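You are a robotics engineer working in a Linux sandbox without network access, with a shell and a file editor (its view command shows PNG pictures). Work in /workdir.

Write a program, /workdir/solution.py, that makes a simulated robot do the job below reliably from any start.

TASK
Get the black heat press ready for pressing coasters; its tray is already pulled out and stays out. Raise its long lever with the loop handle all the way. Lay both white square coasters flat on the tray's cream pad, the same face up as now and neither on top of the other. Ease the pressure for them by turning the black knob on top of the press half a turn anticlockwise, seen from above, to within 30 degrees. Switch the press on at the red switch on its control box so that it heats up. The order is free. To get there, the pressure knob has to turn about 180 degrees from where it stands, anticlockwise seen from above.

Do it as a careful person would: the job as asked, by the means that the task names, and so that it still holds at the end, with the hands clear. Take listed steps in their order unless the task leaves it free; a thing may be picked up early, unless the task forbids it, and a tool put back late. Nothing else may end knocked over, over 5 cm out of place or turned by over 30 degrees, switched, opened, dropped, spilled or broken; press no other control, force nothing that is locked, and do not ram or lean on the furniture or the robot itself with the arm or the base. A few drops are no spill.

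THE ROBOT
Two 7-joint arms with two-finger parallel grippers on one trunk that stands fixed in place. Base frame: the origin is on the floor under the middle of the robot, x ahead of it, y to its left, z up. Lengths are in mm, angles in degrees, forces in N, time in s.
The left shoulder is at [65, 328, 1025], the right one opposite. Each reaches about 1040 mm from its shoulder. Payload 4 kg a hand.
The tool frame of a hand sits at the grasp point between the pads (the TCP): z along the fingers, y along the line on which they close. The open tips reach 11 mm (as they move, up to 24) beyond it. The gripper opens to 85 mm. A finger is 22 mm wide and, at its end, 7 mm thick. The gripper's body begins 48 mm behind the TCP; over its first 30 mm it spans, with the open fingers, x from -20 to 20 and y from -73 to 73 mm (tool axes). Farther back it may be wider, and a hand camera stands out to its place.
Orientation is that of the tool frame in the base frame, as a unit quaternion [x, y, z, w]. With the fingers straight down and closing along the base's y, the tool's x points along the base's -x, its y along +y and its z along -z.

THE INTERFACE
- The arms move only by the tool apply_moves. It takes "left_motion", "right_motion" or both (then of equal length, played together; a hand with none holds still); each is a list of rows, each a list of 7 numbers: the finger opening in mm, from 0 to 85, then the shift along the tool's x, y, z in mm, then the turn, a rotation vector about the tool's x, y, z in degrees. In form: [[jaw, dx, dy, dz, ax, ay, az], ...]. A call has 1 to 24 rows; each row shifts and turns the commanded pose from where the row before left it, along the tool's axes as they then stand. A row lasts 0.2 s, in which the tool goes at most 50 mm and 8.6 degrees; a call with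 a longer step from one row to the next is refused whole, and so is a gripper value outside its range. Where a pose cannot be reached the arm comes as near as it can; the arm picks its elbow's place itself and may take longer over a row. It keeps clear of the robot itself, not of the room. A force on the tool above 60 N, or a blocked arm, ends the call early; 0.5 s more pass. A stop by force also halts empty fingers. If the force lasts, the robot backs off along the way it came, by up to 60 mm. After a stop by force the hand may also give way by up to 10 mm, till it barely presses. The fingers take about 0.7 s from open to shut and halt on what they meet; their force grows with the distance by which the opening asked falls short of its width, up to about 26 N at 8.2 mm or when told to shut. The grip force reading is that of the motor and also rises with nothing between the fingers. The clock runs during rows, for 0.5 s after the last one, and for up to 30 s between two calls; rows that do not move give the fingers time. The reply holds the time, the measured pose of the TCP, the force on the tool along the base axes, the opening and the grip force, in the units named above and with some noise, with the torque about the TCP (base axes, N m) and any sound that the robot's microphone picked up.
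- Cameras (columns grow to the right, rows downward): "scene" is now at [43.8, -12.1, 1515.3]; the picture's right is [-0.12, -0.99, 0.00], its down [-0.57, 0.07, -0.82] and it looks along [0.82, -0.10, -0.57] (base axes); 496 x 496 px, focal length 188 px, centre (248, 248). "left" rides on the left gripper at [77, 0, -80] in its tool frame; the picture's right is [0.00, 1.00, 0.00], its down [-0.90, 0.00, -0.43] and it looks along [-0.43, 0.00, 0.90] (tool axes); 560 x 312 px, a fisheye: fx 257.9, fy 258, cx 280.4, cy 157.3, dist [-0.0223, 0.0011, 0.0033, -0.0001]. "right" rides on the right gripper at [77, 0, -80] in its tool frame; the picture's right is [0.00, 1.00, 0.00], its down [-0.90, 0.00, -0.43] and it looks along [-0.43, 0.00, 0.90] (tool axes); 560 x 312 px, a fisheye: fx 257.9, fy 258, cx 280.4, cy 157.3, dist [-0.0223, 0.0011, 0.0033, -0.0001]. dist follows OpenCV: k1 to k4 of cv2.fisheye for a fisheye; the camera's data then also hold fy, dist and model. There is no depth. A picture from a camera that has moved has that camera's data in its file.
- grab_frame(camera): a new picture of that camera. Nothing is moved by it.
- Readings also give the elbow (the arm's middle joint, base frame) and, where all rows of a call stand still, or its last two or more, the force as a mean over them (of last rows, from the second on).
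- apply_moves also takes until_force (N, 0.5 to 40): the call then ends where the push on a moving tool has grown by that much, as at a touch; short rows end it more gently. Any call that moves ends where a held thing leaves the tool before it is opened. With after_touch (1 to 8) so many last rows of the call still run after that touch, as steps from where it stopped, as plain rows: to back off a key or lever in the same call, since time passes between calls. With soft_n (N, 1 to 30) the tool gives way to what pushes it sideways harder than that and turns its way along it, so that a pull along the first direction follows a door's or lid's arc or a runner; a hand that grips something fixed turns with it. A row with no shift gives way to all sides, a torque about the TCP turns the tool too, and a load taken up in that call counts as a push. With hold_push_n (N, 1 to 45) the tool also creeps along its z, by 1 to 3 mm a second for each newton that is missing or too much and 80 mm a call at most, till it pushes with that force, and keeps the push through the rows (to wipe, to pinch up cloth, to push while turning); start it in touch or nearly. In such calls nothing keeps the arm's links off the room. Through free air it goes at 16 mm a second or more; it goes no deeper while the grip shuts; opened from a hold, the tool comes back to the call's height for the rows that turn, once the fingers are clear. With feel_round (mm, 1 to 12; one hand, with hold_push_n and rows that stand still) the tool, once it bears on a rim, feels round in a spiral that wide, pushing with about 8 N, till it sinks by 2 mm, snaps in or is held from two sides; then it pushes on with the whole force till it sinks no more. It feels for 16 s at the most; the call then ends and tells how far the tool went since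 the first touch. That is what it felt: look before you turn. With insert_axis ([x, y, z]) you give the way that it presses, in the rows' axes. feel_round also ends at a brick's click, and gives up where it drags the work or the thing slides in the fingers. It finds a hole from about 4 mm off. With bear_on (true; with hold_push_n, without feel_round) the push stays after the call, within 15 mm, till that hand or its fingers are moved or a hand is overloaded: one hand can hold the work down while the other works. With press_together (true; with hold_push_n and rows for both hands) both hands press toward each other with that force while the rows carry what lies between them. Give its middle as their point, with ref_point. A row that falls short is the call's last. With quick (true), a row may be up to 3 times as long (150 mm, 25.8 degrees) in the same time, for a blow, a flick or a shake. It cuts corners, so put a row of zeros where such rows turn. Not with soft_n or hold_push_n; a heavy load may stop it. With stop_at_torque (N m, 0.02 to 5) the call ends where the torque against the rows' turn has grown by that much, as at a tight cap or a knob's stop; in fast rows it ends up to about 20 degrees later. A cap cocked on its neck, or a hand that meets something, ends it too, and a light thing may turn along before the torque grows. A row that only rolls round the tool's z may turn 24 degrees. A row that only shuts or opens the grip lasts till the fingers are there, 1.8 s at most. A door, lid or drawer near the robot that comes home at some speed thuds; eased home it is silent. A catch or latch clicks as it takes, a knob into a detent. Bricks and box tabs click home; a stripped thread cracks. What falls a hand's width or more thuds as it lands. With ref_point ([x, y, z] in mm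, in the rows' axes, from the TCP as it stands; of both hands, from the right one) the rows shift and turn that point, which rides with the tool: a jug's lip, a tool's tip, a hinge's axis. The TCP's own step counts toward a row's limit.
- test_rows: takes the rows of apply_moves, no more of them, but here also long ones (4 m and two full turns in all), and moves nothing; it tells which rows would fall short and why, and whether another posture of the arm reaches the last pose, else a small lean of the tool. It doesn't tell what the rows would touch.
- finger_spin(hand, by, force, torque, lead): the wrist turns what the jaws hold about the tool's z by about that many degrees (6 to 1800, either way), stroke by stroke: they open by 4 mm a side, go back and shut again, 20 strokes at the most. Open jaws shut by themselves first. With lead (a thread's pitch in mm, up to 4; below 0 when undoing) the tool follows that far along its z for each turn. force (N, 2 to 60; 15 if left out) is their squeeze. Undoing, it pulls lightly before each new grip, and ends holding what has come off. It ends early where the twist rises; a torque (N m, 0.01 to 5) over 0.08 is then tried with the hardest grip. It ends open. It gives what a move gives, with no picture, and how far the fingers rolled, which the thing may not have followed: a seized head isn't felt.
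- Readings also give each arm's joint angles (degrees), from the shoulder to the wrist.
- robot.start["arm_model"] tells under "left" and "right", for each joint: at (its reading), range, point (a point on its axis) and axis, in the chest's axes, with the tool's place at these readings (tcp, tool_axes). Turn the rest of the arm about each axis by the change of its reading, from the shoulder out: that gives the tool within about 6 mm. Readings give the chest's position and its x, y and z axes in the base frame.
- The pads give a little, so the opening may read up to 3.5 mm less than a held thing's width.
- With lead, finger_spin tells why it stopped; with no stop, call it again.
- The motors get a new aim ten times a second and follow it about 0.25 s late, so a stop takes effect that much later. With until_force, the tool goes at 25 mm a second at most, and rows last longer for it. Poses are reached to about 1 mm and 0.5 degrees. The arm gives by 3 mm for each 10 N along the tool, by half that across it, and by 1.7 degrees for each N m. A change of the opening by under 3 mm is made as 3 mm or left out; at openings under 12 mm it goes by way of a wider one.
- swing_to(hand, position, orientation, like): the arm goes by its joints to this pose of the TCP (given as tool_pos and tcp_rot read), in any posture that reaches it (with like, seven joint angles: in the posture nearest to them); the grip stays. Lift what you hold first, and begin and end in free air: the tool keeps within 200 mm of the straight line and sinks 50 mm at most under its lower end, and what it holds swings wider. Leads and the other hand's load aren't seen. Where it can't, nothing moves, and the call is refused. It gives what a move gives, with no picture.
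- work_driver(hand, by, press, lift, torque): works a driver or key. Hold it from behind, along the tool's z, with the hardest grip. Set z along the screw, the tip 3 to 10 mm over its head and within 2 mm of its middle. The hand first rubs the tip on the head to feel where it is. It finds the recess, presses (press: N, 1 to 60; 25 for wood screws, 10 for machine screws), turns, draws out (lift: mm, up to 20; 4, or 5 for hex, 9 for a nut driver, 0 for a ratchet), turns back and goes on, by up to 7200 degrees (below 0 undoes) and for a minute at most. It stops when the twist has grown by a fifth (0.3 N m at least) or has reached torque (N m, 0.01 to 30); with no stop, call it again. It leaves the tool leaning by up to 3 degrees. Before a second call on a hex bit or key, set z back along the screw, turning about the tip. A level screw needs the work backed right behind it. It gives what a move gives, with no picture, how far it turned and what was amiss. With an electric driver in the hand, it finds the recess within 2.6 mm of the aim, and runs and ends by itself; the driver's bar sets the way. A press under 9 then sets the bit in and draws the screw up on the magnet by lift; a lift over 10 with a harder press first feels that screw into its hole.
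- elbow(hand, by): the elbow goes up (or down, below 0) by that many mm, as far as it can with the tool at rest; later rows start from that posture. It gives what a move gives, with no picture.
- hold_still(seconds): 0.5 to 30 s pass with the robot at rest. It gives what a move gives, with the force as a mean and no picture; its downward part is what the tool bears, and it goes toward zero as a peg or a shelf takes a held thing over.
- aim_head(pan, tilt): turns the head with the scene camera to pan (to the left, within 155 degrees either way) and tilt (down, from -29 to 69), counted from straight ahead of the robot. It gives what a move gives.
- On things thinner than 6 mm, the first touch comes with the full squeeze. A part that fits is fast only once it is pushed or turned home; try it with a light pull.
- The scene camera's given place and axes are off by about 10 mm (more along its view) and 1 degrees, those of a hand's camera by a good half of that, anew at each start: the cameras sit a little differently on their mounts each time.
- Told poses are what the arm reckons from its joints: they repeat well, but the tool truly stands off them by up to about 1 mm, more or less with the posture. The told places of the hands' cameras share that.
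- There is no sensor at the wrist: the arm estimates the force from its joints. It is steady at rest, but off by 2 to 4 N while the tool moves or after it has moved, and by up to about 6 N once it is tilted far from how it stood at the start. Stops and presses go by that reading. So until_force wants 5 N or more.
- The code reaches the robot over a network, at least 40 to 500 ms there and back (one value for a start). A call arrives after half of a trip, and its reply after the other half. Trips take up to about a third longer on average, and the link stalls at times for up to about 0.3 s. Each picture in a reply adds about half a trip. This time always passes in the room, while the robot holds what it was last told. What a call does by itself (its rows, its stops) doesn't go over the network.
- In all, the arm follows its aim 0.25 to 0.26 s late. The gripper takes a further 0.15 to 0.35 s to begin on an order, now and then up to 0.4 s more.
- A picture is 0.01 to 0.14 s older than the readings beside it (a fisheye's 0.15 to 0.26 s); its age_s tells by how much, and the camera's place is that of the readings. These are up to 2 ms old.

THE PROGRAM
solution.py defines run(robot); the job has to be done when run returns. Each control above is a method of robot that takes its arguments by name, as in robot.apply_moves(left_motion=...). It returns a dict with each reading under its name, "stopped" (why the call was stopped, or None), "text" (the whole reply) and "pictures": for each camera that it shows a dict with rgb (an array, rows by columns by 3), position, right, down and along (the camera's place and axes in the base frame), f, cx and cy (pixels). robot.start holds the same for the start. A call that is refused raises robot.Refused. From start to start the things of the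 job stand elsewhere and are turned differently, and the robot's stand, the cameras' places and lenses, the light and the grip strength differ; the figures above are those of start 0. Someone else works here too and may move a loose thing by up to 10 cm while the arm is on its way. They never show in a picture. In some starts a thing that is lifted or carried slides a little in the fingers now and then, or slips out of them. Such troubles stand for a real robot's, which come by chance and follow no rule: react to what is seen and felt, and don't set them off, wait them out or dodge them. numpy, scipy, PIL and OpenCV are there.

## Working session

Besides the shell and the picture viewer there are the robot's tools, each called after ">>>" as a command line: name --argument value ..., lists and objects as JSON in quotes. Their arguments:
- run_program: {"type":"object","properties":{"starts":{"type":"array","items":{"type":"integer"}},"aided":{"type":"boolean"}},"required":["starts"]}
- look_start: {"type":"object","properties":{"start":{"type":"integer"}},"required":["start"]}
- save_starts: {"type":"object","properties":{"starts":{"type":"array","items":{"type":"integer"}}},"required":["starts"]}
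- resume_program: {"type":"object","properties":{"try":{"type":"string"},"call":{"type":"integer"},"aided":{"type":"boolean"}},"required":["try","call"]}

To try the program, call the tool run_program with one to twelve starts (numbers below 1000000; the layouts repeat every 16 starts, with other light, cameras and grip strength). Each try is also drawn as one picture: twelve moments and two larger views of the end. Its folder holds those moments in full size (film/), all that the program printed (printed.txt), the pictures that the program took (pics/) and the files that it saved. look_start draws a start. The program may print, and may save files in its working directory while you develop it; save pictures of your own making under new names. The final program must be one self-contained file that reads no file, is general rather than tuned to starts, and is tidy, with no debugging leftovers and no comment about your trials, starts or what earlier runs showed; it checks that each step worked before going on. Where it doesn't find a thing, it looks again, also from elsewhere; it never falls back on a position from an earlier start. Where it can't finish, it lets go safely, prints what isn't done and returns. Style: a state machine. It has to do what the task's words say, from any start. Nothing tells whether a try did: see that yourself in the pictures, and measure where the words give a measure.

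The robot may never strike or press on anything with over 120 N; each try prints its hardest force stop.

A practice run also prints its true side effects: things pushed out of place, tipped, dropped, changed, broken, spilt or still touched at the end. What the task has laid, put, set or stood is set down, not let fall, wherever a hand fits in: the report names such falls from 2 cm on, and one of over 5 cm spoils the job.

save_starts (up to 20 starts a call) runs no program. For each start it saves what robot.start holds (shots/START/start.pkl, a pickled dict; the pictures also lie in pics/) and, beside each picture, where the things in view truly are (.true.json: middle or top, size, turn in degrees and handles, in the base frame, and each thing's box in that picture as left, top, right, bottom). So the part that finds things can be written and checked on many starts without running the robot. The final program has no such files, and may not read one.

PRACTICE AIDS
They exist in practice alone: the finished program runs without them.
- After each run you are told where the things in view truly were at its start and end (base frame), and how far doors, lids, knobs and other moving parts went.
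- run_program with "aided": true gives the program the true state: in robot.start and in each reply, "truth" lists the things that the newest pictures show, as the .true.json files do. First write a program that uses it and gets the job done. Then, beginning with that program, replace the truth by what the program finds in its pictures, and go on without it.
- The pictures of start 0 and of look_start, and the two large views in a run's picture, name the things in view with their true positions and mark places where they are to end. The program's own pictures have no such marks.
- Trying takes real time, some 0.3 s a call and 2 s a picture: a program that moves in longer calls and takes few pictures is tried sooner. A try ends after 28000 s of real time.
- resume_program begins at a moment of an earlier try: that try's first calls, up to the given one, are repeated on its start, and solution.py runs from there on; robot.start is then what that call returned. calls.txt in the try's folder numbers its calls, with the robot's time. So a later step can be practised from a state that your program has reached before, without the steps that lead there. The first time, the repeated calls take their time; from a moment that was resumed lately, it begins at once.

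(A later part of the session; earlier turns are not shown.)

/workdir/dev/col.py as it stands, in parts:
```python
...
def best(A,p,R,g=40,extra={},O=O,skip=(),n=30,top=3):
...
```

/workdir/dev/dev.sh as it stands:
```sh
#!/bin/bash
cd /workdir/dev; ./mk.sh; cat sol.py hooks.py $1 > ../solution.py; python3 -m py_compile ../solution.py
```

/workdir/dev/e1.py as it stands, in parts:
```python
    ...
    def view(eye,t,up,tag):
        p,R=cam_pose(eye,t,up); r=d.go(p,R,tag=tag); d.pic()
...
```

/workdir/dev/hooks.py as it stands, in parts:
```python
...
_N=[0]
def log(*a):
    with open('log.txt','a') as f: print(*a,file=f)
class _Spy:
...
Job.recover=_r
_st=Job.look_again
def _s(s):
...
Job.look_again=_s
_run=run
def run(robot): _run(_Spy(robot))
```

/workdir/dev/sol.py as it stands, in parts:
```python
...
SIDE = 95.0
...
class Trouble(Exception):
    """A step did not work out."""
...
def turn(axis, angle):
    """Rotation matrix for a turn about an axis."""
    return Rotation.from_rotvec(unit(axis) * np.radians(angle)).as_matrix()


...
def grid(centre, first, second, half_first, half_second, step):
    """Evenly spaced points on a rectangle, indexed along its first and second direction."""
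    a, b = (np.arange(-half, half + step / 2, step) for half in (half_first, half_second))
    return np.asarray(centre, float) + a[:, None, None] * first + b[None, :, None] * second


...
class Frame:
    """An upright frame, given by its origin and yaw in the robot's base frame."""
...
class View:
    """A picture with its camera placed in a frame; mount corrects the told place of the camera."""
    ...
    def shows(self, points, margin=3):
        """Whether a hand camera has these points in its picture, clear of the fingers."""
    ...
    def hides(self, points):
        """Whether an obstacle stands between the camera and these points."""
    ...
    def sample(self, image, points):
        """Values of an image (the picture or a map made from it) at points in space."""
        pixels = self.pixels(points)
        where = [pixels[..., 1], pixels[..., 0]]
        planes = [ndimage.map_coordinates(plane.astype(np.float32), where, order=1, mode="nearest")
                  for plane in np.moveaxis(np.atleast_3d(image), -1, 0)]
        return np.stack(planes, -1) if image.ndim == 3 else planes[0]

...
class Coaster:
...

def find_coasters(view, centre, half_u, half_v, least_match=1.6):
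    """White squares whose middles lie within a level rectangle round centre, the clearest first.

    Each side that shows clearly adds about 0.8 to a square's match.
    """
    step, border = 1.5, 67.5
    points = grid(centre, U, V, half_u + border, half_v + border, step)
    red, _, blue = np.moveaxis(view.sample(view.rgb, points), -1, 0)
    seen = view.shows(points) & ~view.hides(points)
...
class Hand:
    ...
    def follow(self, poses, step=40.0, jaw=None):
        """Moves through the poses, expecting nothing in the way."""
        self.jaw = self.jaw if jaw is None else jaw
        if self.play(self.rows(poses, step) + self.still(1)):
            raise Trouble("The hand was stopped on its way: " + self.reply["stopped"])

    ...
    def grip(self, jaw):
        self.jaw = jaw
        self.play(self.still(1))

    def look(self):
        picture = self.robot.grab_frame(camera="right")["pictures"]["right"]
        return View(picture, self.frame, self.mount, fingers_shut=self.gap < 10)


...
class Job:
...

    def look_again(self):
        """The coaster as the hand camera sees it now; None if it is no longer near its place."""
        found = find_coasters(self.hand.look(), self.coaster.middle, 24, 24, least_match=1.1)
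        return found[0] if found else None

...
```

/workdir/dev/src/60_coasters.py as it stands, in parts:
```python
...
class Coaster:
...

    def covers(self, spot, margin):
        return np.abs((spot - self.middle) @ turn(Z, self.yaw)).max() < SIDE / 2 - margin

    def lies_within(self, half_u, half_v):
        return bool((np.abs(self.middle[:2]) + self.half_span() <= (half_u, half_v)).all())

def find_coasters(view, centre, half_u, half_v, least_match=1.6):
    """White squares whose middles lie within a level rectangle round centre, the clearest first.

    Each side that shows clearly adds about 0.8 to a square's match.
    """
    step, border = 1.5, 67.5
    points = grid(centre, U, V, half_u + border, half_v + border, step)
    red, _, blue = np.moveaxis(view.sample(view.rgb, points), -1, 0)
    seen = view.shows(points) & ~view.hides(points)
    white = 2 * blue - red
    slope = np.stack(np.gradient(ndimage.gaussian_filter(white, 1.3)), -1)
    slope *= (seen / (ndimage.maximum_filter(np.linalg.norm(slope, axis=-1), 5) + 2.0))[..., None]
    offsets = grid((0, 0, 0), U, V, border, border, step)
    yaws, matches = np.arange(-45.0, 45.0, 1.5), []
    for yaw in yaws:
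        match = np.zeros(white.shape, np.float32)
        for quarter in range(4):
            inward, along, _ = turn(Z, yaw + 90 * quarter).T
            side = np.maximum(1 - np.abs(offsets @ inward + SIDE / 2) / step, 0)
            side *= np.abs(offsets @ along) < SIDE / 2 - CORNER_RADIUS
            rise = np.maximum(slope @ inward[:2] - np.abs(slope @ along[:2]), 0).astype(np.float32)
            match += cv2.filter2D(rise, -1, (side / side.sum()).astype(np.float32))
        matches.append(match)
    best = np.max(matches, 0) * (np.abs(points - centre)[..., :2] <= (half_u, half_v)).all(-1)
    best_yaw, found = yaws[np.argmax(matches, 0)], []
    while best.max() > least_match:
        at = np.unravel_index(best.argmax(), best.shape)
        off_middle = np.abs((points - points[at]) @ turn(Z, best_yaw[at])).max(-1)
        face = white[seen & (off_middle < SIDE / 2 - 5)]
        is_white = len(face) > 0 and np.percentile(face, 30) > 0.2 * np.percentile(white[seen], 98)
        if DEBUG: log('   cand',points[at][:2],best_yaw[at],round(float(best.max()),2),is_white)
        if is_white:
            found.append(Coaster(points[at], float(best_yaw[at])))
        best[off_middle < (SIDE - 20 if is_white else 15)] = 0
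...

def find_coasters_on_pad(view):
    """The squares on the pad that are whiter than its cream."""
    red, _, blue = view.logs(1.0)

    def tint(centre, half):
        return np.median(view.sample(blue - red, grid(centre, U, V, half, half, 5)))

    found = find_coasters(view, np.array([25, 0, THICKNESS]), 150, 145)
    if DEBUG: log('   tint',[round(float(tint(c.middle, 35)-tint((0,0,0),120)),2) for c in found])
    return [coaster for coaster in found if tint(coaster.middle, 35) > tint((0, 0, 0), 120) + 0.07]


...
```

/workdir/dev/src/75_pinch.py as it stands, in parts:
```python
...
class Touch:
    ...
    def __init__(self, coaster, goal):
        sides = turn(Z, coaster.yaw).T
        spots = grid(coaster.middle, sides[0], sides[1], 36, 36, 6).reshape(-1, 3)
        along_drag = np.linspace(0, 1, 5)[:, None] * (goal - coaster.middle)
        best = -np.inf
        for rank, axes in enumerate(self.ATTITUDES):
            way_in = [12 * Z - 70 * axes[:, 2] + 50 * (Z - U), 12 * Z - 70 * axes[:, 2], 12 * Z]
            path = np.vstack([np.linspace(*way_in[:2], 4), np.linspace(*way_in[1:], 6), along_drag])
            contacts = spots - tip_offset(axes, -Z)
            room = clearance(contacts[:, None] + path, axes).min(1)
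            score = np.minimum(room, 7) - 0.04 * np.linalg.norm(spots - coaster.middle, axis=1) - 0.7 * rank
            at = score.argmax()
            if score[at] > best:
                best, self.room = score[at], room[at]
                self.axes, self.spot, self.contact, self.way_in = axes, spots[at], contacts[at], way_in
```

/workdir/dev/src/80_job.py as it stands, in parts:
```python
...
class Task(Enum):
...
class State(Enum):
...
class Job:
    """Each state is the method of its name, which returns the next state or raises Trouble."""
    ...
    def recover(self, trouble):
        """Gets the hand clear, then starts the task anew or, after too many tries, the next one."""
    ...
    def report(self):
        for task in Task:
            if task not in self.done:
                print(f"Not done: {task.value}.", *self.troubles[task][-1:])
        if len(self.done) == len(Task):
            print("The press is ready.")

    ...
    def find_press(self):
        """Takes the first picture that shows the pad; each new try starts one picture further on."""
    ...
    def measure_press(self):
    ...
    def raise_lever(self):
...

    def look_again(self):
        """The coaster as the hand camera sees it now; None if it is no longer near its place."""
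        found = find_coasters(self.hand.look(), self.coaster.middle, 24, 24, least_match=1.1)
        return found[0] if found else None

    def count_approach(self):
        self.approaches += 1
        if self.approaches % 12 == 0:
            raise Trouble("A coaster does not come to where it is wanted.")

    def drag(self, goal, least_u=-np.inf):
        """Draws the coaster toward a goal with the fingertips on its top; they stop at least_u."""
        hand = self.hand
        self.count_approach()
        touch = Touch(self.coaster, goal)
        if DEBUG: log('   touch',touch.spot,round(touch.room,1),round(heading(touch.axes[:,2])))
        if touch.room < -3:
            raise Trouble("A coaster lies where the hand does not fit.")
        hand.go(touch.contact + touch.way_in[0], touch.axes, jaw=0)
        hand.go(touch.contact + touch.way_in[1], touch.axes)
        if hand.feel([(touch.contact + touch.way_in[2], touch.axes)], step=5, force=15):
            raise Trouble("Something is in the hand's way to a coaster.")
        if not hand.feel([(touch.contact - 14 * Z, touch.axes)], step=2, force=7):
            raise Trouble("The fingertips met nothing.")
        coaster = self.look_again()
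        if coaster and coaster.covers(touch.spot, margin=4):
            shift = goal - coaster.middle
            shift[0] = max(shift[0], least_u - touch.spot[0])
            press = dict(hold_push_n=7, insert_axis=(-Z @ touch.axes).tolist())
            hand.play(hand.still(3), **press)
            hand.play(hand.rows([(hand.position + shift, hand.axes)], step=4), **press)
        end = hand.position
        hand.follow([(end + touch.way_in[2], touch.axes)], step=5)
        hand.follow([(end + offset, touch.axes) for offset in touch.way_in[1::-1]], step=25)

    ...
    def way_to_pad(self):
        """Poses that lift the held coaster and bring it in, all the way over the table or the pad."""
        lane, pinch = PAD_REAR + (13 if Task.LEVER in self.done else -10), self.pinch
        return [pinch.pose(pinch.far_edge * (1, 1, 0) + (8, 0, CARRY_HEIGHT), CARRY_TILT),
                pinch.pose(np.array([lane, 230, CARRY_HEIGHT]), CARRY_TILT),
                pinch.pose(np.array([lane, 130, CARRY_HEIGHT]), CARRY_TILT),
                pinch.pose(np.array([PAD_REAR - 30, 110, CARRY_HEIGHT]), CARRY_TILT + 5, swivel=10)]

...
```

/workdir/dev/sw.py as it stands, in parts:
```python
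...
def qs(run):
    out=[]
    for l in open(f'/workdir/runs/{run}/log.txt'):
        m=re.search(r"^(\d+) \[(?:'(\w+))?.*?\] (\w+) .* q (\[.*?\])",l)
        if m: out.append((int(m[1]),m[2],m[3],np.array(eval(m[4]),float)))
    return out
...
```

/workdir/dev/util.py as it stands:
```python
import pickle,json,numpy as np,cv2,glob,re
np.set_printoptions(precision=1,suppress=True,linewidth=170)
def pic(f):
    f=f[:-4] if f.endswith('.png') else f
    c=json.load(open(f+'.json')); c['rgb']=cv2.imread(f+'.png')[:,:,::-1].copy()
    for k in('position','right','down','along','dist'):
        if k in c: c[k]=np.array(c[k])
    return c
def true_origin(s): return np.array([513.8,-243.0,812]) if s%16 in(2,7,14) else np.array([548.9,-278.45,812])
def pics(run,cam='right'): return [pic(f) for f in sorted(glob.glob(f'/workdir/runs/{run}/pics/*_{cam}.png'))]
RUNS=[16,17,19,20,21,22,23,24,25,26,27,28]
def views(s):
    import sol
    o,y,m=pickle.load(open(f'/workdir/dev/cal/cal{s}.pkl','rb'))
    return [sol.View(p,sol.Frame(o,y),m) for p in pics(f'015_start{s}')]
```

View /workdir/dev/a.png

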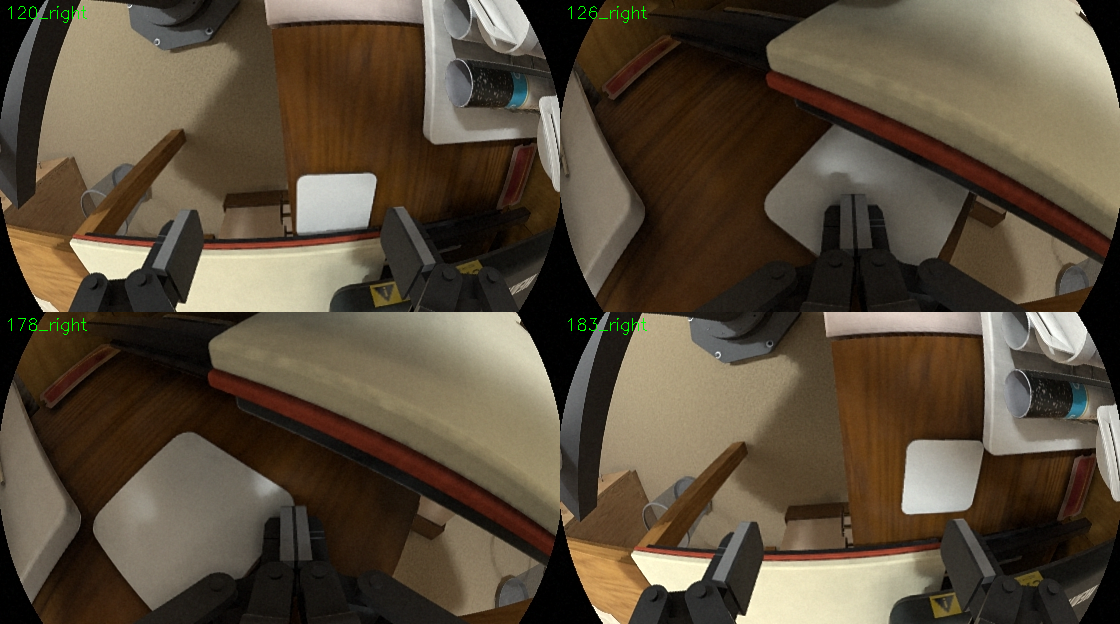

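```bash
cd /workdir/dev; cat > replay.py <<'E'
import re,glob,numpy as np
from util import *
import sol
from sol import *
def replay(run):
    """yields (call, who, View) for each picture"""
    L=open(f'/workdir/runs/{run}/log.txt').read().split('\n')
    files=[f for f in sorted(glob.glob(f'/workdir/runs/{run}/pics/*.png')) if '/000_' not in f]
    k=0; frame=None; gap=85; pos=None
    for l in L:
        m=re.search(r'measure_pad -> \(Frame\(origin=array\((\[.*?\])\), yaw=np.float64\((.*?)\)\), array\((\[.*?\])\)',l)
        if m: frame=Frame(np.array(eval(m[1])),float(m[2])); mount=np.array(eval(m[3]))
        m=re.search(r' t [\d.]+ \[(.*?)\].* g ([\d.]+) q',l)
        if m: gap=float(m[2]); pos=np.array(m[1].split(),float)
        m=re.match(r"(\d+) \[(?:'(\w+))?.*PIC",l)
        if m:
            f=files[k]; k+=1
            if frame is not None: yield int(m[1]),m[2],(lambda f=f,frame=frame,mount=mount,gap=gap:View(pic(f),frame,mount,gap<10)),pos,f
E
cat > t.py <<'E'
from replay import *
import sys
def share(view,c):
    sides=turn(Z,c.yaw).T
    pts=grid(c.middle,sides[0],sides[1],39,39,3)
    pts=pts[view.shows(pts)&~view.hides(pts)]
    if len(pts)<10: return np.nan,0
    red,_,blue=view.sample(view.rgb,pts).T
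    w=2*blue-red
    return (w>0.25*max(np.percentile(w,95),100)).mean(),len(pts)
for run in ['021_start100','021_start103','022_start106','022_start107','022_start100','022_start104']:
    found=None
    for n,who,v,pos,f in replay(run):
        if who in('find_coaster',None): found=find_coasters(v(),np.array([250,220,-87.]),105,115)
        if who=='look_again':
            c=min(found,key=lambda c:np.linalg.norm(c.middle[:2]-pos[:2])); V_=v()
            s,k=share(V_,c)
            off=[[round(share(V_,Coaster(c.middle+d*turn(Z,a)@U,c.yaw))[0],2) for a in range(0,360,45)] for d in (15,30)]
            print(run[4:],n,f[-13:-10],c.middle[:2],round(s,2),k,'| 15:',*off[0],'| 30:',*off[1])
E
python3 t.py
```

```text
start100 82 104 [265. 285.] 1.0 363 | 15: 0.89 0.82 0.82 0.85 1.0 0.98 0.9 0.88 | 30: 0.9 0.69 0.76 0.65 1.0 0.71 0.65 0.77
start100 93 117 [181.  283.5] 1.0 400 | 15: 0.88 0.89 0.84 0.89 0.9 0.96 0.94 0.9 | 30: 0.64 0.62 0.76 0.64 0.78 0.91 0.88 0.57
start100 101 127 [173.5 283.5] 1.0 729 | 15: 0.93 0.92 0.89 0.85 0.9 0.94 0.96 0.99 | 30: 0.74 0.69 0.78 0.65 0.76 0.77 0.81 0.75
start100 127 158 [217. 174.] 0.97 278 | 15: 0.84 0.84 0.76 0.87 0.94 0.93 0.88 0.86 | 30: 0.62 0.57 0.54 0.55 0.9 0.53 0.65 0.57
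start100 136 168 [170.5 261. ] 1.0 729 | 15: 0.93 0.92 0.89 0.89 0.91 0.94 0.93 0.96 | 30: 0.74 0.69 0.7 0.65 0.77 0.76 0.74 0.72
start103 81 103 [223.  280.5] 0.99 402 | 15: 0.82 0.85 0.84 0.86 0.9 0.95 0.93 0.89 | 30: 0.58 0.57 0.74 0.61 0.79 0.92 0.83 0.54
start103 89 112 [170.5 280.5] 1.0 729 | 15: 0.93 0.94 0.89 0.88 0.9 0.9 0.93 0.96 | 30: 0.74 0.69 0.74 0.66 0.76 0.76 0.74 0.72
start103 115 143 [281.5 165. ] 0.99 416 | 15: 0.9 0.86 0.82 0.81 0.94 0.91 0.9 0.91 | 30: 0.75 0.7 0.58 0.56 0.87 0.81 0.71 0.67
start103 127 157 [193.  265.5] 0.99 410 | 15: 0.85 0.85 0.84 0.86 0.88 0.94 0.95 0.89 | 30: 0.62 0.58 0.65 0.64 0.74 0.88 0.88 0.57
start103 135 166 [172. 267.] 1.0 729 | 15: 0.94 0.92 0.89 0.87 0.9 0.93 0.93 0.98 | 30: 0.75 0.69 0.7 0.63 0.76 0.76 0.74 0.75
start106 42 055 [218.5 174. ] 0.99 476 | 15: 0.83 0.89 0.97 0.94 0.89 0.84 0.85 0.84 | 30: 0.61 0.62 0.95 0.84 0.74 0.64 0.68 0.6
start106 54 071 [251.5 295.5] 0.97 331 | 15: 0.8 0.82 0.85 0.89 0.93 0.84 0.82 0.82 | 30: 0.62 0.68 0.87 0.85 1.0 0.5 0.64 0.53
start106 65 085 [176.5 291. ] 0.97 410 | 15: 0.86 0.84 0.83 0.85 0.86 0.91 0.92 0.86 | 30: 0.64 0.68 0.82 0.65 0.76 0.83 0.86 0.57
start106 73 094 [173.5 289.5] 1.0 729 | 15: 0.89 0.89 0.89 0.92 0.91 0.93 0.9 0.9 | 30: 0.7 0.7 0.83 0.67 0.77 0.75 0.73 0.69
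start106 99 126 [212.5 127.5] 0.96 242 | 15: 0.86 0.87 0.92 0.92 0.88 0.92 0.97 0.93 | 30: 0.62 0.61 0.88 0.81 0.8 0.85 1.0 0.75
start106 108 137 [212.5 129. ] 0.97 253 | 15: 0.85 0.86 0.89 0.88 0.88 0.93 0.96 0.91 | 30: 0.62 0.62 0.86 0.81 0.8 0.85 0.99 0.76
start106 117 147 [212.5 129. ] 0.97 268 | 15: 0.86 0.85 0.9 0.9 0.88 0.92 0.97 0.93 | 30: 0.63 0.63 0.86 0.8 0.78 0.84 1.0 0.76
start106 126 157 [212.5 129. ] 0.96 253 | 15: 0.86 0.87 0.9 0.9 0.9 0.91 0.97 0.92 | 30: 0.62 0.62 0.87 0.81 0.8 0.86 0.99 0.75
start106 135 168 [212.5 129. ] 0.97 259 | 15: 0.86 0.88 0.89 0.89 0.87 0.91 0.97 0.92 | 30: 0.63 0.62 0.86 0.8 0.8 0.85 1.0 0.76
start106 144 178 [214. 129.] 0.22 310 | 15: 0.38 0.38 0.31 0.14 0.05 0.08 0.16 0.24 | 30: 0.51 0.55 0.37 0.03 0.0 0.02 0.08 0.27
start106 153 188 [269.5 178.5] 0.96 426 | 15: 0.87 0.85 0.83 0.88 0.93 0.9 0.84 0.86 | 30: 0.71 0.64 0.62 0.65 0.86 0.69 0.65 0.59
start106 173 210 [181.  265.5] 0.97 413 | 15: 0.86 0.89 0.84 0.84 0.91 0.89 0.87 0.91 | 30: 0.63 0.61 0.64 0.61 0.83 0.87 0.74 0.59
start106 181 219 [172.  265.5] 1.0 729 | 15: 0.93 0.92 0.89 0.88 0.89 0.93 0.92 0.96 | 30: 0.74 0.69 0.7 0.66 0.75 0.75 0.74 0.72
start107 42 055 [266.5 174. ] 1.0 642 | 15: 0.92 0.9 0.89 0.88 0.87 0.9 0.92 0.94 | 30: 0.74 0.69 0.78 0.71 0.69 0.67 0.74 0.72
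start107 54 071 [223.  280.5] 1.0 425 | 15: 0.88 0.89 0.85 0.86 0.89 0.89 0.93 0.88 | 30: 0.65 0.62 0.74 0.61 0.75 0.85 0.79 0.59
start107 62 081 [172. 282.] 1.0 729 | 15: 0.93 0.91 0.89 0.87 0.89 0.93 0.93 0.99 | 30: 0.74 0.69 0.75 0.63 0.73 0.75 0.74 0.72
start107 88 113 [329.5 138. ] 1.0 648 | 15: 0.92 0.9 0.92 0.9 0.88 0.89 0.92 0.92 | 30: 0.74 0.68 0.73 0.73 0.7 0.68 0.74 0.71
start107 100 127 [197.5 267. ] 1.0 424 | 15: 0.88 0.87 0.85 0.84 0.89 0.89 0.93 0.88 | 30: 0.65 0.62 0.66 0.61 0.75 0.85 0.79 0.61
start107 108 136 [170.5 267. ] 1.0 729 | 15: 0.93 0.9 0.89 0.88 0.89 0.93 0.92 0.95 | 30: 0.74 0.68 0.7 0.65 0.74 0.75 0.74 0.72
start100 42 055 [217. 174.] 0.99 536 | 15: 0.92 0.91 0.87 0.95 0.99 0.98 0.93 0.94 | 30: 0.74 0.68 0.7 0.71 0.99 0.87 0.78 0.72
start100 54 071 [265. 285.] 1.0 368 | 15: 0.9 0.83 0.82 0.85 1.0 0.98 0.9 0.88 | 30: 0.9 0.69 0.76 0.66 1.0 0.7 0.65 0.77
start100 62 081 [173.5 288. ] 1.0 729 | 15: 0.93 0.92 0.89 0.87 0.9 0.93 0.95 0.96 | 30: 0.74 0.72 0.82 0.67 0.76 0.77 0.77 0.75
start100 88 113 [289. 147.] 0.99 471 | 15: 0.9 0.91 0.86 0.93 0.99 0.96 0.93 0.92 | 30: 0.74 0.7 0.64 0.67 0.99 0.88 0.78 0.72
start100 100 127 [197.5 267. ] 0.99 391 | 15: 0.86 0.86 0.84 0.84 0.92 0.96 0.95 0.89 | 30: 0.62 0.57 0.64 0.61 0.82 0.97 0.88 0.61
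start100 108 136 [169. 267.] 1.0 729 | 15: 0.93 0.91 0.89 0.87 0.91 0.94 0.92 0.99 | 30: 0.74 0.69 0.7 0.64 0.77 0.77 0.74 0.72
start104 42 055 [218.5 175.5] 0.99 519 | 15: 0.86 0.9 0.93 0.93 0.88 0.9 0.87 0.9 | 30: 0.65 0.62 0.88 0.81 0.71 0.64 0.7 0.63
start104 54 070 [221.5 298.5] 0.99 440 | 15: 0.87 0.9 0.97 0.9 0.91 0.92 0.91 0.89 | 30: 0.63 0.79 0.98 0.8 0.76 0.83 0.75 0.59
start104 65 084 [176.5 291. ] 0.99 451 | 15: 0.89 0.91 0.9 0.9 0.9 0.92 0.92 0.91 | 30: 0.66 0.71 0.87 0.7 0.77 0.85 0.75 0.6
start104 73 093 [173.5 289.5] 1.0 729 | 15: 0.9 0.95 0.93 0.92 0.9 0.91 0.88 0.89 | 30: 0.72 0.71 0.84 0.7 0.74 0.72 0.7 0.66
start104 99 125 [271.  130.5] 0.97 426 | 15: 0.83 0.88 0.93 0.92 0.87 0.9 0.87 0.8 | 30: 0.65 0.63 0.81 0.75 0.7 0.83 0.79 0.58
start104 111 139 [178. 261.] 0.99 430 | 15: 0.83 0.88 0.89 0.91 0.91 0.97 0.95 0.84 | 30: 0.6 0.63 0.7 0.65 0.74 0.85 0.88 0.55
start104 119 148 [175. 261.] 1.0 729 | 15: 0.92 0.95 0.92 0.92 0.9 0.93 0.89 0.89 | 30: 0.74 0.71 0.74 0.69 0.75 0.72 0.7 0.67
```

```bash
cd /workdir/dev; python3 - <<'E'
p='src/60_coasters.py'; s=open(p).read()
s=s.replace('''    def covers(self, spot, margin):
        return np.abs((spot - self.middle) @ turn(Z, self.yaw)).max() < SIDE / 2 - margin

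''','''    def face(self, inset, step):
        return grid(self.middle, *turn(Z, self.yaw).T[:2], SIDE / 2 - inset, SIDE / 2 - inset, step).reshape(-1, 3)

''')
s=s.replace("def find_coasters(view, centre, half_u, half_v, least_match=1.6):","""def whiteness(view, points):
    red, _, blue = np.moveaxis(view.sample(view.rgb, points), -1, 0)
    return 2 * blue - red


def find_coasters(view, centre, half_u, half_v):""")
s=s.replace("""    red, _, blue = np.moveaxis(view.sample(view.rgb, points), -1, 0)
    seen = view.shows(points) & ~view.hides(points)
    white = 2 * blue - red
""","""    seen = view.shows(points) & ~view.hides(points)
    white = whiteness(view, points)
""")
s=s.replace("while best.max() > least_match:","while best.max() > 1.6:")
s=s.replace('''def find_coasters_on_pad(view):''','''def is_still_there(view, coaster):
    """Whether what the camera sees of a coaster's place is white."""
    points = coaster.face(inset=8.5, step=3)
    white = whiteness(view, points[view.shows(points) & ~view.hides(points)])
    return len(white) < 30 or np.mean(white > 0.25 * max(np.percentile(white, 95), 100)) > 0.87


def find_coasters_on_pad(view):''')
open(p,'w').write(s)
p='src/75_pinch.py'; s=open(p).read()
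s=s.replace("""        sides = turn(Z, coaster.yaw).T
        spots = grid(coaster.middle, sides[0], sides[1], 36, 36, 6).reshape(-1, 3)
""","""        spots = coaster.face(inset=11.5, step=6)
""")
open(p,'w').write(s)
p='src/80_job.py'; s=open(p).read()
s=s.replace(s[s.index("    def look_again(self):"):s.index("    def count_approach(self):")],'')
s=s.replace("""        coaster = self.look_again()
        if coaster and coaster.covers(touch.spot, margin=4):
            shift = goal - coaster.middle
""","""        if is_still_there(hand.look(), self.coaster):
            shift = goal - self.coaster.middle
""")
s=s.replace("""        coaster = self.look_again()
        if coaster is None or np.linalg.norm(coaster.middle - self.coaster.middle) > 7:
""","""        if not is_still_there(hand.look(), self.coaster):
""")
open(p,'w').write(s)
p='hooks.py'; s=open(p).read()
s=s.replace(s[s.index("_st=Job.look_again"):s.index("_run=run")],'''_st=is_still_there
def is_still_there(v,c):
    r=_st(v,c)
    if not r: print('moved? call',_N[0],c.middle[:2]); log('NOT THERE')
    return r
''')
open(p,'w').write(s)
E
cat > /tmp/x.py <<'E'

# dev: let the first coaster slip on its way
def run(robot):
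    spy=_Spy(robot); job=Job(spy)
    job.find_press(); job.measure_press()
    job.task=Task.LEVER; job.raise_lever()
    job.done|={Task.KNOB,Task.SWITCH}; job.task=Task.COASTERS; job.reviewed=True
    hand=job.hand; state=State.CHECK_PAD; lays=0
    while state is not State.DONE:
        try:
            if state is State.PICK_COASTER and lays==0: key=None
            if state is State.SLIDE_COASTER and not hasattr(job,'key'): job.key=job.coaster.middle[0]
            if state is State.LAY_COASTER:
                lays+=1; k=job.key
                case=(0 if k<210 else 1 if k<230 else 2 if k<246 else 3 if k<260 else 4)
                w=job.way_to_pad(); P=job.pinch.pose
                if lays==(2 if case==4 else 1):
                    way=[w[:1],w[:2]+[P(np.array([198,170,16.]),42)],w[:3],w[:2],w+[P(np.array([100,20,16.]),42,swivel=25)]][case]
                    print('case',case,'slip at call',_N[0])
                    hand.follow(way,step=25); hand.grip(12); hand.grip(0)
                    raise Trouble('slip')
            state=getattr(job,state.name.lower())()
        except (Trouble, robot.Refused) as t: state=job.recover(t)
    job.report()
E
./dev.sh /tmp/x.py
```

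```text
(no output)
```

>>> run_program --starts '[101,104,105,106,100]'

```text
start 101: the program ran to its end; ended at 275 s after 140 calls; force stops 0; side effects: coaster was dropped, not set down; picture: runs/023_start101/film.png
truly, at the start (base frame, mm): heat press lever middle [704.0, 98.0, 1115.0], turned to -0.0 degrees (shut 0.0, open 75.0); blank coaster middle [484.0, 75.0, 722.0], turned 50.0 degrees; heat press pad top [549.0, -278.0, 812.0], turned -45.0 degrees; blank coaster middle [580.0, 0.0, 722.0], turned -45.0 degrees; pressure knob middle [969.0, -170.0, 1145.0], turned to -0.0 degrees (shut -270.0, open 270.0); red power switch middle [839.0, -292.0, 937.0], turned to -0.0 degrees (shut 0.0, open 22.0); pearl vinyl roll middle [545.0, 401.0, 1018.0], turned -45.0 degrees; roll end cap middle [413.0, 269.0, 908.0], turned -45.0 degrees; opal vinyl roll middle [582.0, 365.0, 1021.0], turned -45.0 degrees; pale vinyl roll middle [541.0, 398.0, 965.0], turned -45.0 degrees; roll end cap middle [451.0, 233.0, 909.0], turned -45.0 degrees; bronze vinyl roll middle [577.0, 361.0, 965.0], turned -45.0 degrees; glitter gold vinyl roll middle [529.0, 385.0, 908.0], turned -45.0 degrees; satin black vinyl roll middle [634.0, 302.0, 1027.0], turned -45.0 degrees; roll end cap middle [555.0, 140.0, 1027.0], turned -45.0 degrees; glitter purple vinyl roll middle [567.0, 350.0, 909.0], turned -45.0 degrees
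truly, at the end (base frame, mm): heat press lever middle [797.0, 4.0, 1257.0], turned to 75.0 degrees (shut 0.0, open 75.0); blank coaster middle [309.0, 185.0, 540.0], turned -143.0 degrees; heat press pad top [549.0, -278.0, 812.0], turned -45.0 degrees; blank coaster middle [626.0, -294.0, 814.0], turned -16.0 degrees; pressure knob middle [969.0, -170.0, 1145.0], turned to 0.5 degrees (shut -270.0, open 270.0); red power switch middle [839.0, -292.0, 937.0], turned to -0.0 degrees (shut 0.0, open 22.0); roll end cap middle [546.0, 136.0, 973.0], turned -45.0 degrees; roll end cap middle [555.0, 140.0, 1027.0], turned -45.0 degrees; roll end cap middle [553.0, 134.0, 911.0], turned -45.0 degrees; roll end cap middle [507.0, 174.0, 917.0], turned -45.0 degrees; pearl vinyl roll middle [545.0, 401.0, 1018.0], turned -45.0 degrees; roll end cap middle [413.0, 269.0, 908.0], turned -45.0 degrees; opal vinyl roll middle [582.0, 365.0, 1021.0], turned -45.0 degrees; pale vinyl roll middle [541.0, 398.0, 965.0], turned -45.0 degrees; roll end cap middle [509.0, 168.0, 857.0], turned -45.0 degrees; roll end cap middle [451.0, 233.0, 909.0], turned -45.0 degrees
truly, parts that move: heat press lever turns from 0 (shut) to 75 (open) degrees: -0 at the start, -0 to 75 on the way, 75 at the end; pressure knob turns from -270 (shut) to 270 (open) degrees: -0 at the start, -0 to 0.5 on the way, 0.5 at the end; red power switch turns from 0 (shut) to 22 (open) degrees: -0 at the start, -0 to -0 on the way, -0 at the end; heat press tray slides from 0 (shut) to 310 (open) mm: 310 at the start, 310 to 310 on the way, 310 at the end; heat press start key slides from 0 (shut) to 2 (open) mm: -0 at the start, -0 to -0 on the way, -0 at the end; heat press plus key slides from 0 (shut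) to 2 (open) mm: -0 at the start, -0 to -0 on the way, -0 at the end; toggle link turns from -3 (shut) to 140 (open) degrees: -0 at the start, -0 to 132.8 on the way, 132.8 at the end; tray runners slides from -2 (shut) to 160 (open) mm: 155 at the start, 155 to 155 on the way, 155 at the end
case 0 slip at call 58
TROUBLE at call 61 COASTERS slip
TROUBLE at call 110 COASTERS No coaster is in sight beside the press.
TROUBLE at call 124 COASTERS No coaster is in sight beside the press.
TROUBLE at call 138 COASTERS No coaster is in sight beside the press.
Not done: lay both coasters on the pad. No coaster is in sight beside the press.

start 104: the program ran to its end; ended at 252 s after 131 calls; force stops 0; side effects: none; picture: runs/023_start104/film.png
truly, at the start (base frame, mm): heat press lever middle [704.0, 98.0, 1115.0], turned to -0.0 degrees (shut 0.0, open 75.0); blank coaster middle [496.0, 91.0, 722.0], turned 139.0 degrees; heat press pad top [549.0, -278.0, 812.0], turned -45.0 degrees; blank coaster middle [580.0, 0.0, 722.0], turned -45.0 degrees; pressure knob middle [969.0, -170.0, 1145.0], turned to -0.0 degrees (shut -270.0, open 270.0); pearl vinyl roll middle [545.0, 401.0, 1018.0], turned -45.0 degrees; roll end cap middle [413.0, 269.0, 908.0], turned -45.0 degrees; opal vinyl roll middle [582.0, 365.0, 1021.0], turned -45.0 degrees; pale vinyl roll middle [541.0, 398.0, 965.0], turned -45.0 degrees; roll end cap middle [451.0, 233.0, 909.0], turned -45.0 degrees; bronze vinyl roll middle [577.0, 361.0, 965.0], turned -45.0 degrees; glitter gold vinyl roll middle [529.0, 385.0, 908.0], turned -45.0 degrees; satin black vinyl roll middle [634.0, 302.0, 1027.0], turned -45.0 degrees; roll end cap middle [555.0, 140.0, 1027.0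], turned -45.0 degrees; glitter purple vinyl roll middle [567.0, 350.0, 909.0], turned -45.0 degrees; roll end cap middle [507.0, 174.0, 917.0], turned -45.0 degrees
truly, at the end (base frame, mm): heat press lever middle [797.0, 4.0, 1257.0], turned to 75.0 degrees (shut 0.0, open 75.0); blank coaster middle [626.0, -296.0, 814.0], turned 170.0 degrees; heat press pad top [549.0, -278.0, 812.0], turned -45.0 degrees; blank coaster middle [531.0, -200.0, 814.0], turned -14.0 degrees; pressure knob middle [969.0, -170.0, 1145.0], turned to 0.7 degrees (shut -270.0, open 270.0); red power switch middle [839.0, -292.0, 937.0], turned to -0.0 degrees (shut 0.0, open 22.0); pearl vinyl roll middle [545.0, 401.0, 1018.0], turned -45.0 degrees; roll end cap middle [413.0, 269.0, 908.0], turned -45.0 degrees; opal vinyl roll middle [582.0, 365.0, 1021.0], turned -45.0 degrees; pale vinyl roll middle [541.0, 398.0, 965.0], turned -45.0 degrees; roll end cap middle [451.0, 233.0, 909.0], turned -45.0 degrees; bronze vinyl roll middle [577.0, 361.0, 965.0], turned -45.0 degrees; glitter gold vinyl roll middle [529.0, 385.0, 908.0], turned -45.0 degrees; satin black vinyl roll middle [634.0, 302.0, 1027.0], turned -45.0 degrees; roll end cap middle [555.0, 140.0, 1027.0], turned -45.0 degrees; glitter purple vinyl roll middle [567.0, 350.0, 909.0], turned -45.0 degrees
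truly, parts that move: heat press lever turns from 0 (shut) to 75 (open) degrees: -0 at the start, -0 to 75 on the way, 75 at the end; pressure knob turns from -270 (shut) to 270 (open) degrees: -0 at the start, -0 to 0.7 on the way, 0.7 at the end; red power switch turns from 0 (shut) to 22 (open) degrees: -0 at the start, -0 to -0 on the way, -0 at the end; heat press tray slides from 0 (shut) to 310 (open) mm: 310 at the start, 310 to 310 on the way, 310 at the end; heat press start key slides from 0 (shut) to 2 (open) mm: -0 at the start, -0 to -0 on the way, -0 at the end; heat press plus key slides from 0 (shut) to 2 (open) mm: -0 at the start, -0 to -0 on the way, -0 at the end; toggle link turns from -3 (shut) to 140 (open) degrees: -0 at the start, -0 to 132.8 on the way, 132.8 at the end; tray runners slides from -2 (shut) to 160 (open) mm: 155 at the start, 155 to 155 on the way, 155 at the end
case 1 slip at call 69
TROUBLE at call 72 COASTERS slip
The press is ready.

start 105: the program ran to its end; ended at 229 s after 119 calls; force stops 0; side effects: none; picture: runs/023_start105/film.png
truly, at the start (base frame, mm): heat press lever middle [704.0, 98.0, 1115.0], turned to -0.0 degrees (shut 0.0, open 75.0); blank coaster middle [513.0, 99.0, 722.0], turned -144.0 degrees; heat press pad top [549.0, -279.0, 812.0], turned -45.0 degrees; blank coaster middle [580.0, 0.0, 722.0], turned -45.0 degrees; pressure knob middle [969.0, -170.0, 1145.0], turned to -0.0 degrees (shut -270.0, open 270.0); red power switch middle [839.0, -292.0, 937.0], turned to -0.0 degrees (shut 0.0, open 22.0); pearl vinyl roll middle [545.0, 401.0, 1018.0], turned -45.0 degrees; roll end cap middle [413.0, 269.0, 908.0], turned -45.0 degrees; opal vinyl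 roll middle [582.0, 365.0, 1021.0], turned -45.0 degrees; pale vinyl roll middle [541.0, 398.0, 965.0], turned -45.0 degrees; roll end cap middle [451.0, 233.0, 909.0], turned -45.0 degrees; bronze vinyl roll middle [577.0, 361.0, 965.0], turned -45.0 degrees; glitter gold vinyl roll middle [529.0, 385.0, 908.0], turned -45.0 degrees; satin black vinyl roll middle [634.0, 302.0, 1027.0], turned -45.0 degrees; roll end cap middle [555.0, 140.0, 1027.0], turned -45.0 degrees; glitter purple vinyl roll middle [567.0, 350.0, 909.0], turned -45.0 degrees
truly, at the end (base frame, mm): heat press lever middle [797.0, 4.0, 1257.0], turned to 75.0 degrees (shut 0.0, open 75.0); blank coaster middle [625.0, -287.0, 814.0], turned -102.0 degrees; heat press pad top [549.0, -278.0, 812.0], turned -45.0 degrees; blank coaster middle [529.0, -201.0, 814.0], turned -11.0 degrees; pressure knob middle [969.0, -170.0, 1145.0], turned to 0.7 degrees (shut -270.0, open 270.0); red power switch middle [839.0, -292.0, 937.0], turned to -0.0 degrees (shut 0.0, open 22.0); pearl vinyl roll middle [545.0, 401.0, 1018.0], turned -45.0 degrees; roll end cap middle [413.0, 269.0, 908.0], turned -45.0 degrees; opal vinyl roll middle [582.0, 365.0, 1021.0], turned -45.0 degrees; pale vinyl roll middle [541.0, 398.0, 965.0], turned -45.0 degrees; roll end cap middle [451.0, 233.0, 909.0], turned -45.0 degrees; bronze vinyl roll middle [577.0, 361.0, 965.0], turned -45.0 degrees; glitter gold vinyl roll middle [529.0, 385.0, 908.0], turned -45.0 degrees; satin black vinyl roll middle [634.0, 302.0, 1027.0], turned -45.0 degrees; roll end cap middle [555.0, 140.0, 1027.0], turned -45.0 degrees; glitter purple vinyl roll middle [567.0, 350.0, 909.0], turned -45.0 degrees
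truly, parts that move: heat press lever turns from 0 (shut) to 75 (open) degrees: -0 at the start, -0 to 75 on the way, 75 at the end; pressure knob turns from -270 (shut) to 270 (open) degrees: -0 at the start, -0 to 0.7 on the way, 0.7 at the end; red power switch turns from 0 (shut) to 22 (open) degrees: -0 at the start, -0 to -0 on the way, -0 at the end; heat press tray slides from 0 (shut) to 310 (open) mm: 310 at the start, 310 to 310 on the way, 310 at the end; heat press start key slides from 0 (shut) to 2 (open) mm: -0 at the start, -0 to -0 on the way, -0 at the end; heat press plus key slides from 0 (shut) to 2 (open) mm: -0 at the start, -0 to -0 on the way, -0 at the end; toggle link turns from -3 (shut) to 140 (open) degrees: -0 at the start, -0 to 132.8 on the way, 132.8 at the end; tray runners slides from -2 (shut) to 160 (open) mm: 155 at the start, 155 to 155 on the way, 155 at the end
case 2 slip at call 69
TROUBLE at call 72 COASTERS slip
The press is ready.

start 106: the program ran to its end; ended at 360 s after 183 calls; force stops 0; side effects: coaster tipped; coaster on the floor; coaster was dropped, not set down; blank coaster was let fall 74 cm into its place; picture: runs/023_start106/film.png
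truly, at the start (base frame, mm): heat press lever middle [704.0, 98.0, 1115.0], turned to -0.0 degrees (shut 0.0, open 75.0); blank coaster middle [518.0, 110.0, 722.0], turned -141.0 degrees; heat press pad top [549.0, -279.0, 812.0], turned -45.0 degrees; blank coaster middle [580.0, 0.0, 722.0], turned -45.0 degrees; pressure knob middle [969.0, -170.0, 1145.0], turned to -0.0 degrees (shut -270.0, open 270.0); red power switch middle [839.0, -292.0, 937.0], turned to -0.0 degrees (shut 0.0, open 22.0); pearl vinyl roll middle [545.0, 401.0, 1018.0], turned -45.0 degrees; roll end cap middle [413.0, 269.0, 908.0], turned -45.0 degrees; opal vinyl roll middle [582.0, 365.0, 1021.0], turned -45.0 degrees; pale vinyl roll middle [541.0, 398.0, 965.0], turned -45.0 degrees; roll end cap middle [451.0, 233.0, 909.0], turned -45.0 degrees; bronze vinyl roll middle [577.0, 361.0, 965.0], turned -45.0 degrees; glitter gold vinyl roll middle [529.0, 385.0, 908.0], turned -45.0 degrees; satin black vinyl roll middle [634.0, 302.0, 1027.0], turned -45.0 degrees; roll end cap middle [555.0, 140.0, 1027.0], turned -45.0 degrees; glitter purple vinyl roll middle [567.0, 350.0, 909.0], turned -45.0 degrees
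truly, at the end (base frame, mm): heat press lever middle [797.0, 4.0, 1257.0], turned to 75.0 degrees (shut 0.0, open 75.0); blank coaster middle [312.0, 133.0, 47.0], turned -43.0 degrees; heat press pad top [549.0, -279.0, 812.0], turned -45.0 degrees; blank coaster middle [619.0, -289.0, 814.0], turned -11.0 degrees; pressure knob middle [969.0, -170.0, 1145.0], turned to 0.5 degrees (shut -270.0, open 270.0); red power switch middle [839.0, -292.0, 937.0], turned to -0.0 degrees (shut 0.0, open 22.0); roll end cap middle [555.0, 140.0, 1027.0], turned -45.0 degrees; roll end cap middle [546.0, 136.0, 973.0], turned -45.0 degrees; roll end cap middle [553.0, 134.0, 911.0], turned -45.0 degrees; roll end cap middle [507.0, 174.0, 917.0], turned -45.0 degrees; pearl vinyl roll middle [545.0, 401.0, 1018.0], turned -45.0 degrees; roll end cap middle [413.0, 269.0, 908.0], turned -45.0 degrees; opal vinyl roll middle [582.0, 365.0, 1021.0], turned -45.0 degrees; pale vinyl roll middle [541.0, 398.0, 965.0], turned -45.0 degrees; roll end cap middle [509.0, 168.0, 857.0], turned -45.0 degrees; roll end cap middle [451.0, 233.0, 909.0], turned -45.0 degrees
truly, parts that move: heat press lever turns from 0 (shut) to 75 (open) degrees: -0 at the start, -0 to 75 on the way, 75 at the end; pressure knob turns from -270 (shut) to 270 (open) degrees: -0 at the start, -0 to 0.5 on the way, 0.5 at the end; red power switch turns from 0 (shut) to 22 (open) degrees: -0 at the start, -0 to -0 on the way, -0 at the end; heat press tray slides from 0 (shut) to 310 (open) mm: 310 at the start, 310 to 310 on the way, 310 at the end; heat press start key slides from 0 (shut) to 2 (open) mm: -0 at the start, -0 to -0 on the way, -0 at the end; heat press plus key slides from 0 (shut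) to 2 (open) mm: -0 at the start, -0 to -0 on the way, -0 at the end; toggle link turns from -3 (shut) to 140 (open) degrees: -0 at the start, -0 to 132.8 on the way, 132.8 at the end; tray runners slides from -2 (shut) to 160 (open) mm: 155 at the start, 155 to 155 on the way, 155 at the end
case 3 slip at call 81
TROUBLE at call 84 COASTERS slip
moved? call 97 [218.5 174. ]
TROUBLE at call 153 COASTERS No coaster is in sight beside the press.
TROUBLE at call 167 COASTERS No coaster is in sight beside the press.
TROUBLE at call 181 COASTERS No coaster is in sight beside the press.
Not done: lay both coasters on the pad. No coaster is in sight beside the press.

start 100: the program ran to its end; ended at 255 s after 120 calls; force stops 0; side effects: none; picture: runs/023_start100/film.png
truly, at the start (base frame, mm): heat press lever middle [704.0, 98.0, 1115.0], turned to -0.0 degrees (shut 0.0, open 75.0); blank coaster middle [537.0, 112.0, 722.0], turned -134.0 degrees; heat press pad top [549.0, -279.0, 812.0], turned -45.0 degrees; blank coaster middle [580.0, 0.0, 722.0], turned -45.0 degrees; pressure knob middle [969.0, -170.0, 1145.0], turned to -0.0 degrees (shut -270.0, open 270.0); red power switch middle [839.0, -292.0, 937.0], turned to -0.0 degrees (shut 0.0, open 22.0); pearl vinyl roll middle [545.0, 401.0, 1018.0], turned -45.0 degrees; roll end cap middle [413.0, 269.0, 908.0], turned -45.0 degrees; opal vinyl roll middle [582.0, 365.0, 1021.0], turned -45.0 degrees; pale vinyl roll middle [541.0, 398.0, 965.0], turned -45.0 degrees; roll end cap middle [451.0, 233.0, 909.0], turned -45.0 degrees; bronze vinyl roll middle [577.0, 361.0, 965.0], turned -45.0 degrees; glitter gold vinyl roll middle [529.0, 385.0, 908.0], turned -45.0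 degrees; satin black vinyl roll middle [634.0, 302.0, 1027.0], turned -45.0 degrees; roll end cap middle [555.0, 140.0, 1027.0], turned -45.0 degrees; glitter purple vinyl roll middle [567.0, 350.0, 909.0], turned -45.0 degrees
truly, at the end (base frame, mm): heat press lever middle [797.0, 4.0, 1257.0], turned to 75.0 degrees (shut 0.0, open 75.0); blank coaster middle [625.0, -290.0, 814.0], turned -100.0 degrees; heat press pad top [549.0, -279.0, 812.0], turned -45.0 degrees; blank coaster middle [534.0, -190.0, 814.0], turned -14.0 degrees; pressure knob middle [969.0, -170.0, 1145.0], turned to 0.7 degrees (shut -270.0, open 270.0); red power switch middle [839.0, -292.0, 937.0], turned to -0.0 degrees (shut 0.0, open 22.0); pearl vinyl roll middle [545.0, 401.0, 1018.0], turned -45.0 degrees; roll end cap middle [413.0, 269.0, 908.0], turned -45.0 degrees; opal vinyl roll middle [582.0, 365.0, 1021.0], turned -45.0 degrees; pale vinyl roll middle [541.0, 398.0, 965.0], turned -45.0 degrees; roll end cap middle [451.0, 233.0, 909.0], turned -45.0 degrees; bronze vinyl roll middle [577.0, 361.0, 965.0], turned -45.0 degrees; glitter gold vinyl roll middle [529.0, 385.0, 908.0], turned -45.0 degrees; satin black vinyl roll middle [634.0, 302.0, 1027.0], turned -45.0 degrees; roll end cap middle [555.0, 140.0, 1027.0], turned -45.0 degrees; glitter purple vinyl roll middle [567.0, 350.0, 909.0], turned -45.0 degrees
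truly, parts that move: heat press lever turns from 0 (shut) to 75 (open) degrees: -0 at the start, -0 to 75 on the way, 75 at the end; pressure knob turns from -270 (shut) to 270 (open) degrees: -0 at the start, -0 to 0.7 on the way, 0.7 at the end; red power switch turns from 0 (shut) to 22 (open) degrees: -0 at the start, -0 to -0 on the way, -0 at the end; heat press tray slides from 0 (shut) to 310 (open) mm: 310 at the start, 310 to 310 on the way, 310 at the end; heat press start key slides from 0 (shut) to 2 (open) mm: -0 at the start, -0 to -0 on the way, -0 at the end; heat press minus key slides from 0 (shut) to 2 (open) mm: -0 at the start, -0 to -0 on the way, -0 at the end; heat press plus key slides from 0 (shut) to 2 (open) mm: -0 at the start, -0 to -0 on the way, -0 at the end; toggle link turns from -3 (shut) to 140 (open) degrees: -0 at the start, -0 to 132.8 on the way, 132.8 at the end
case 4 slip at call 105
TROUBLE at call 108 COASTERS slip
The press is ready.
```

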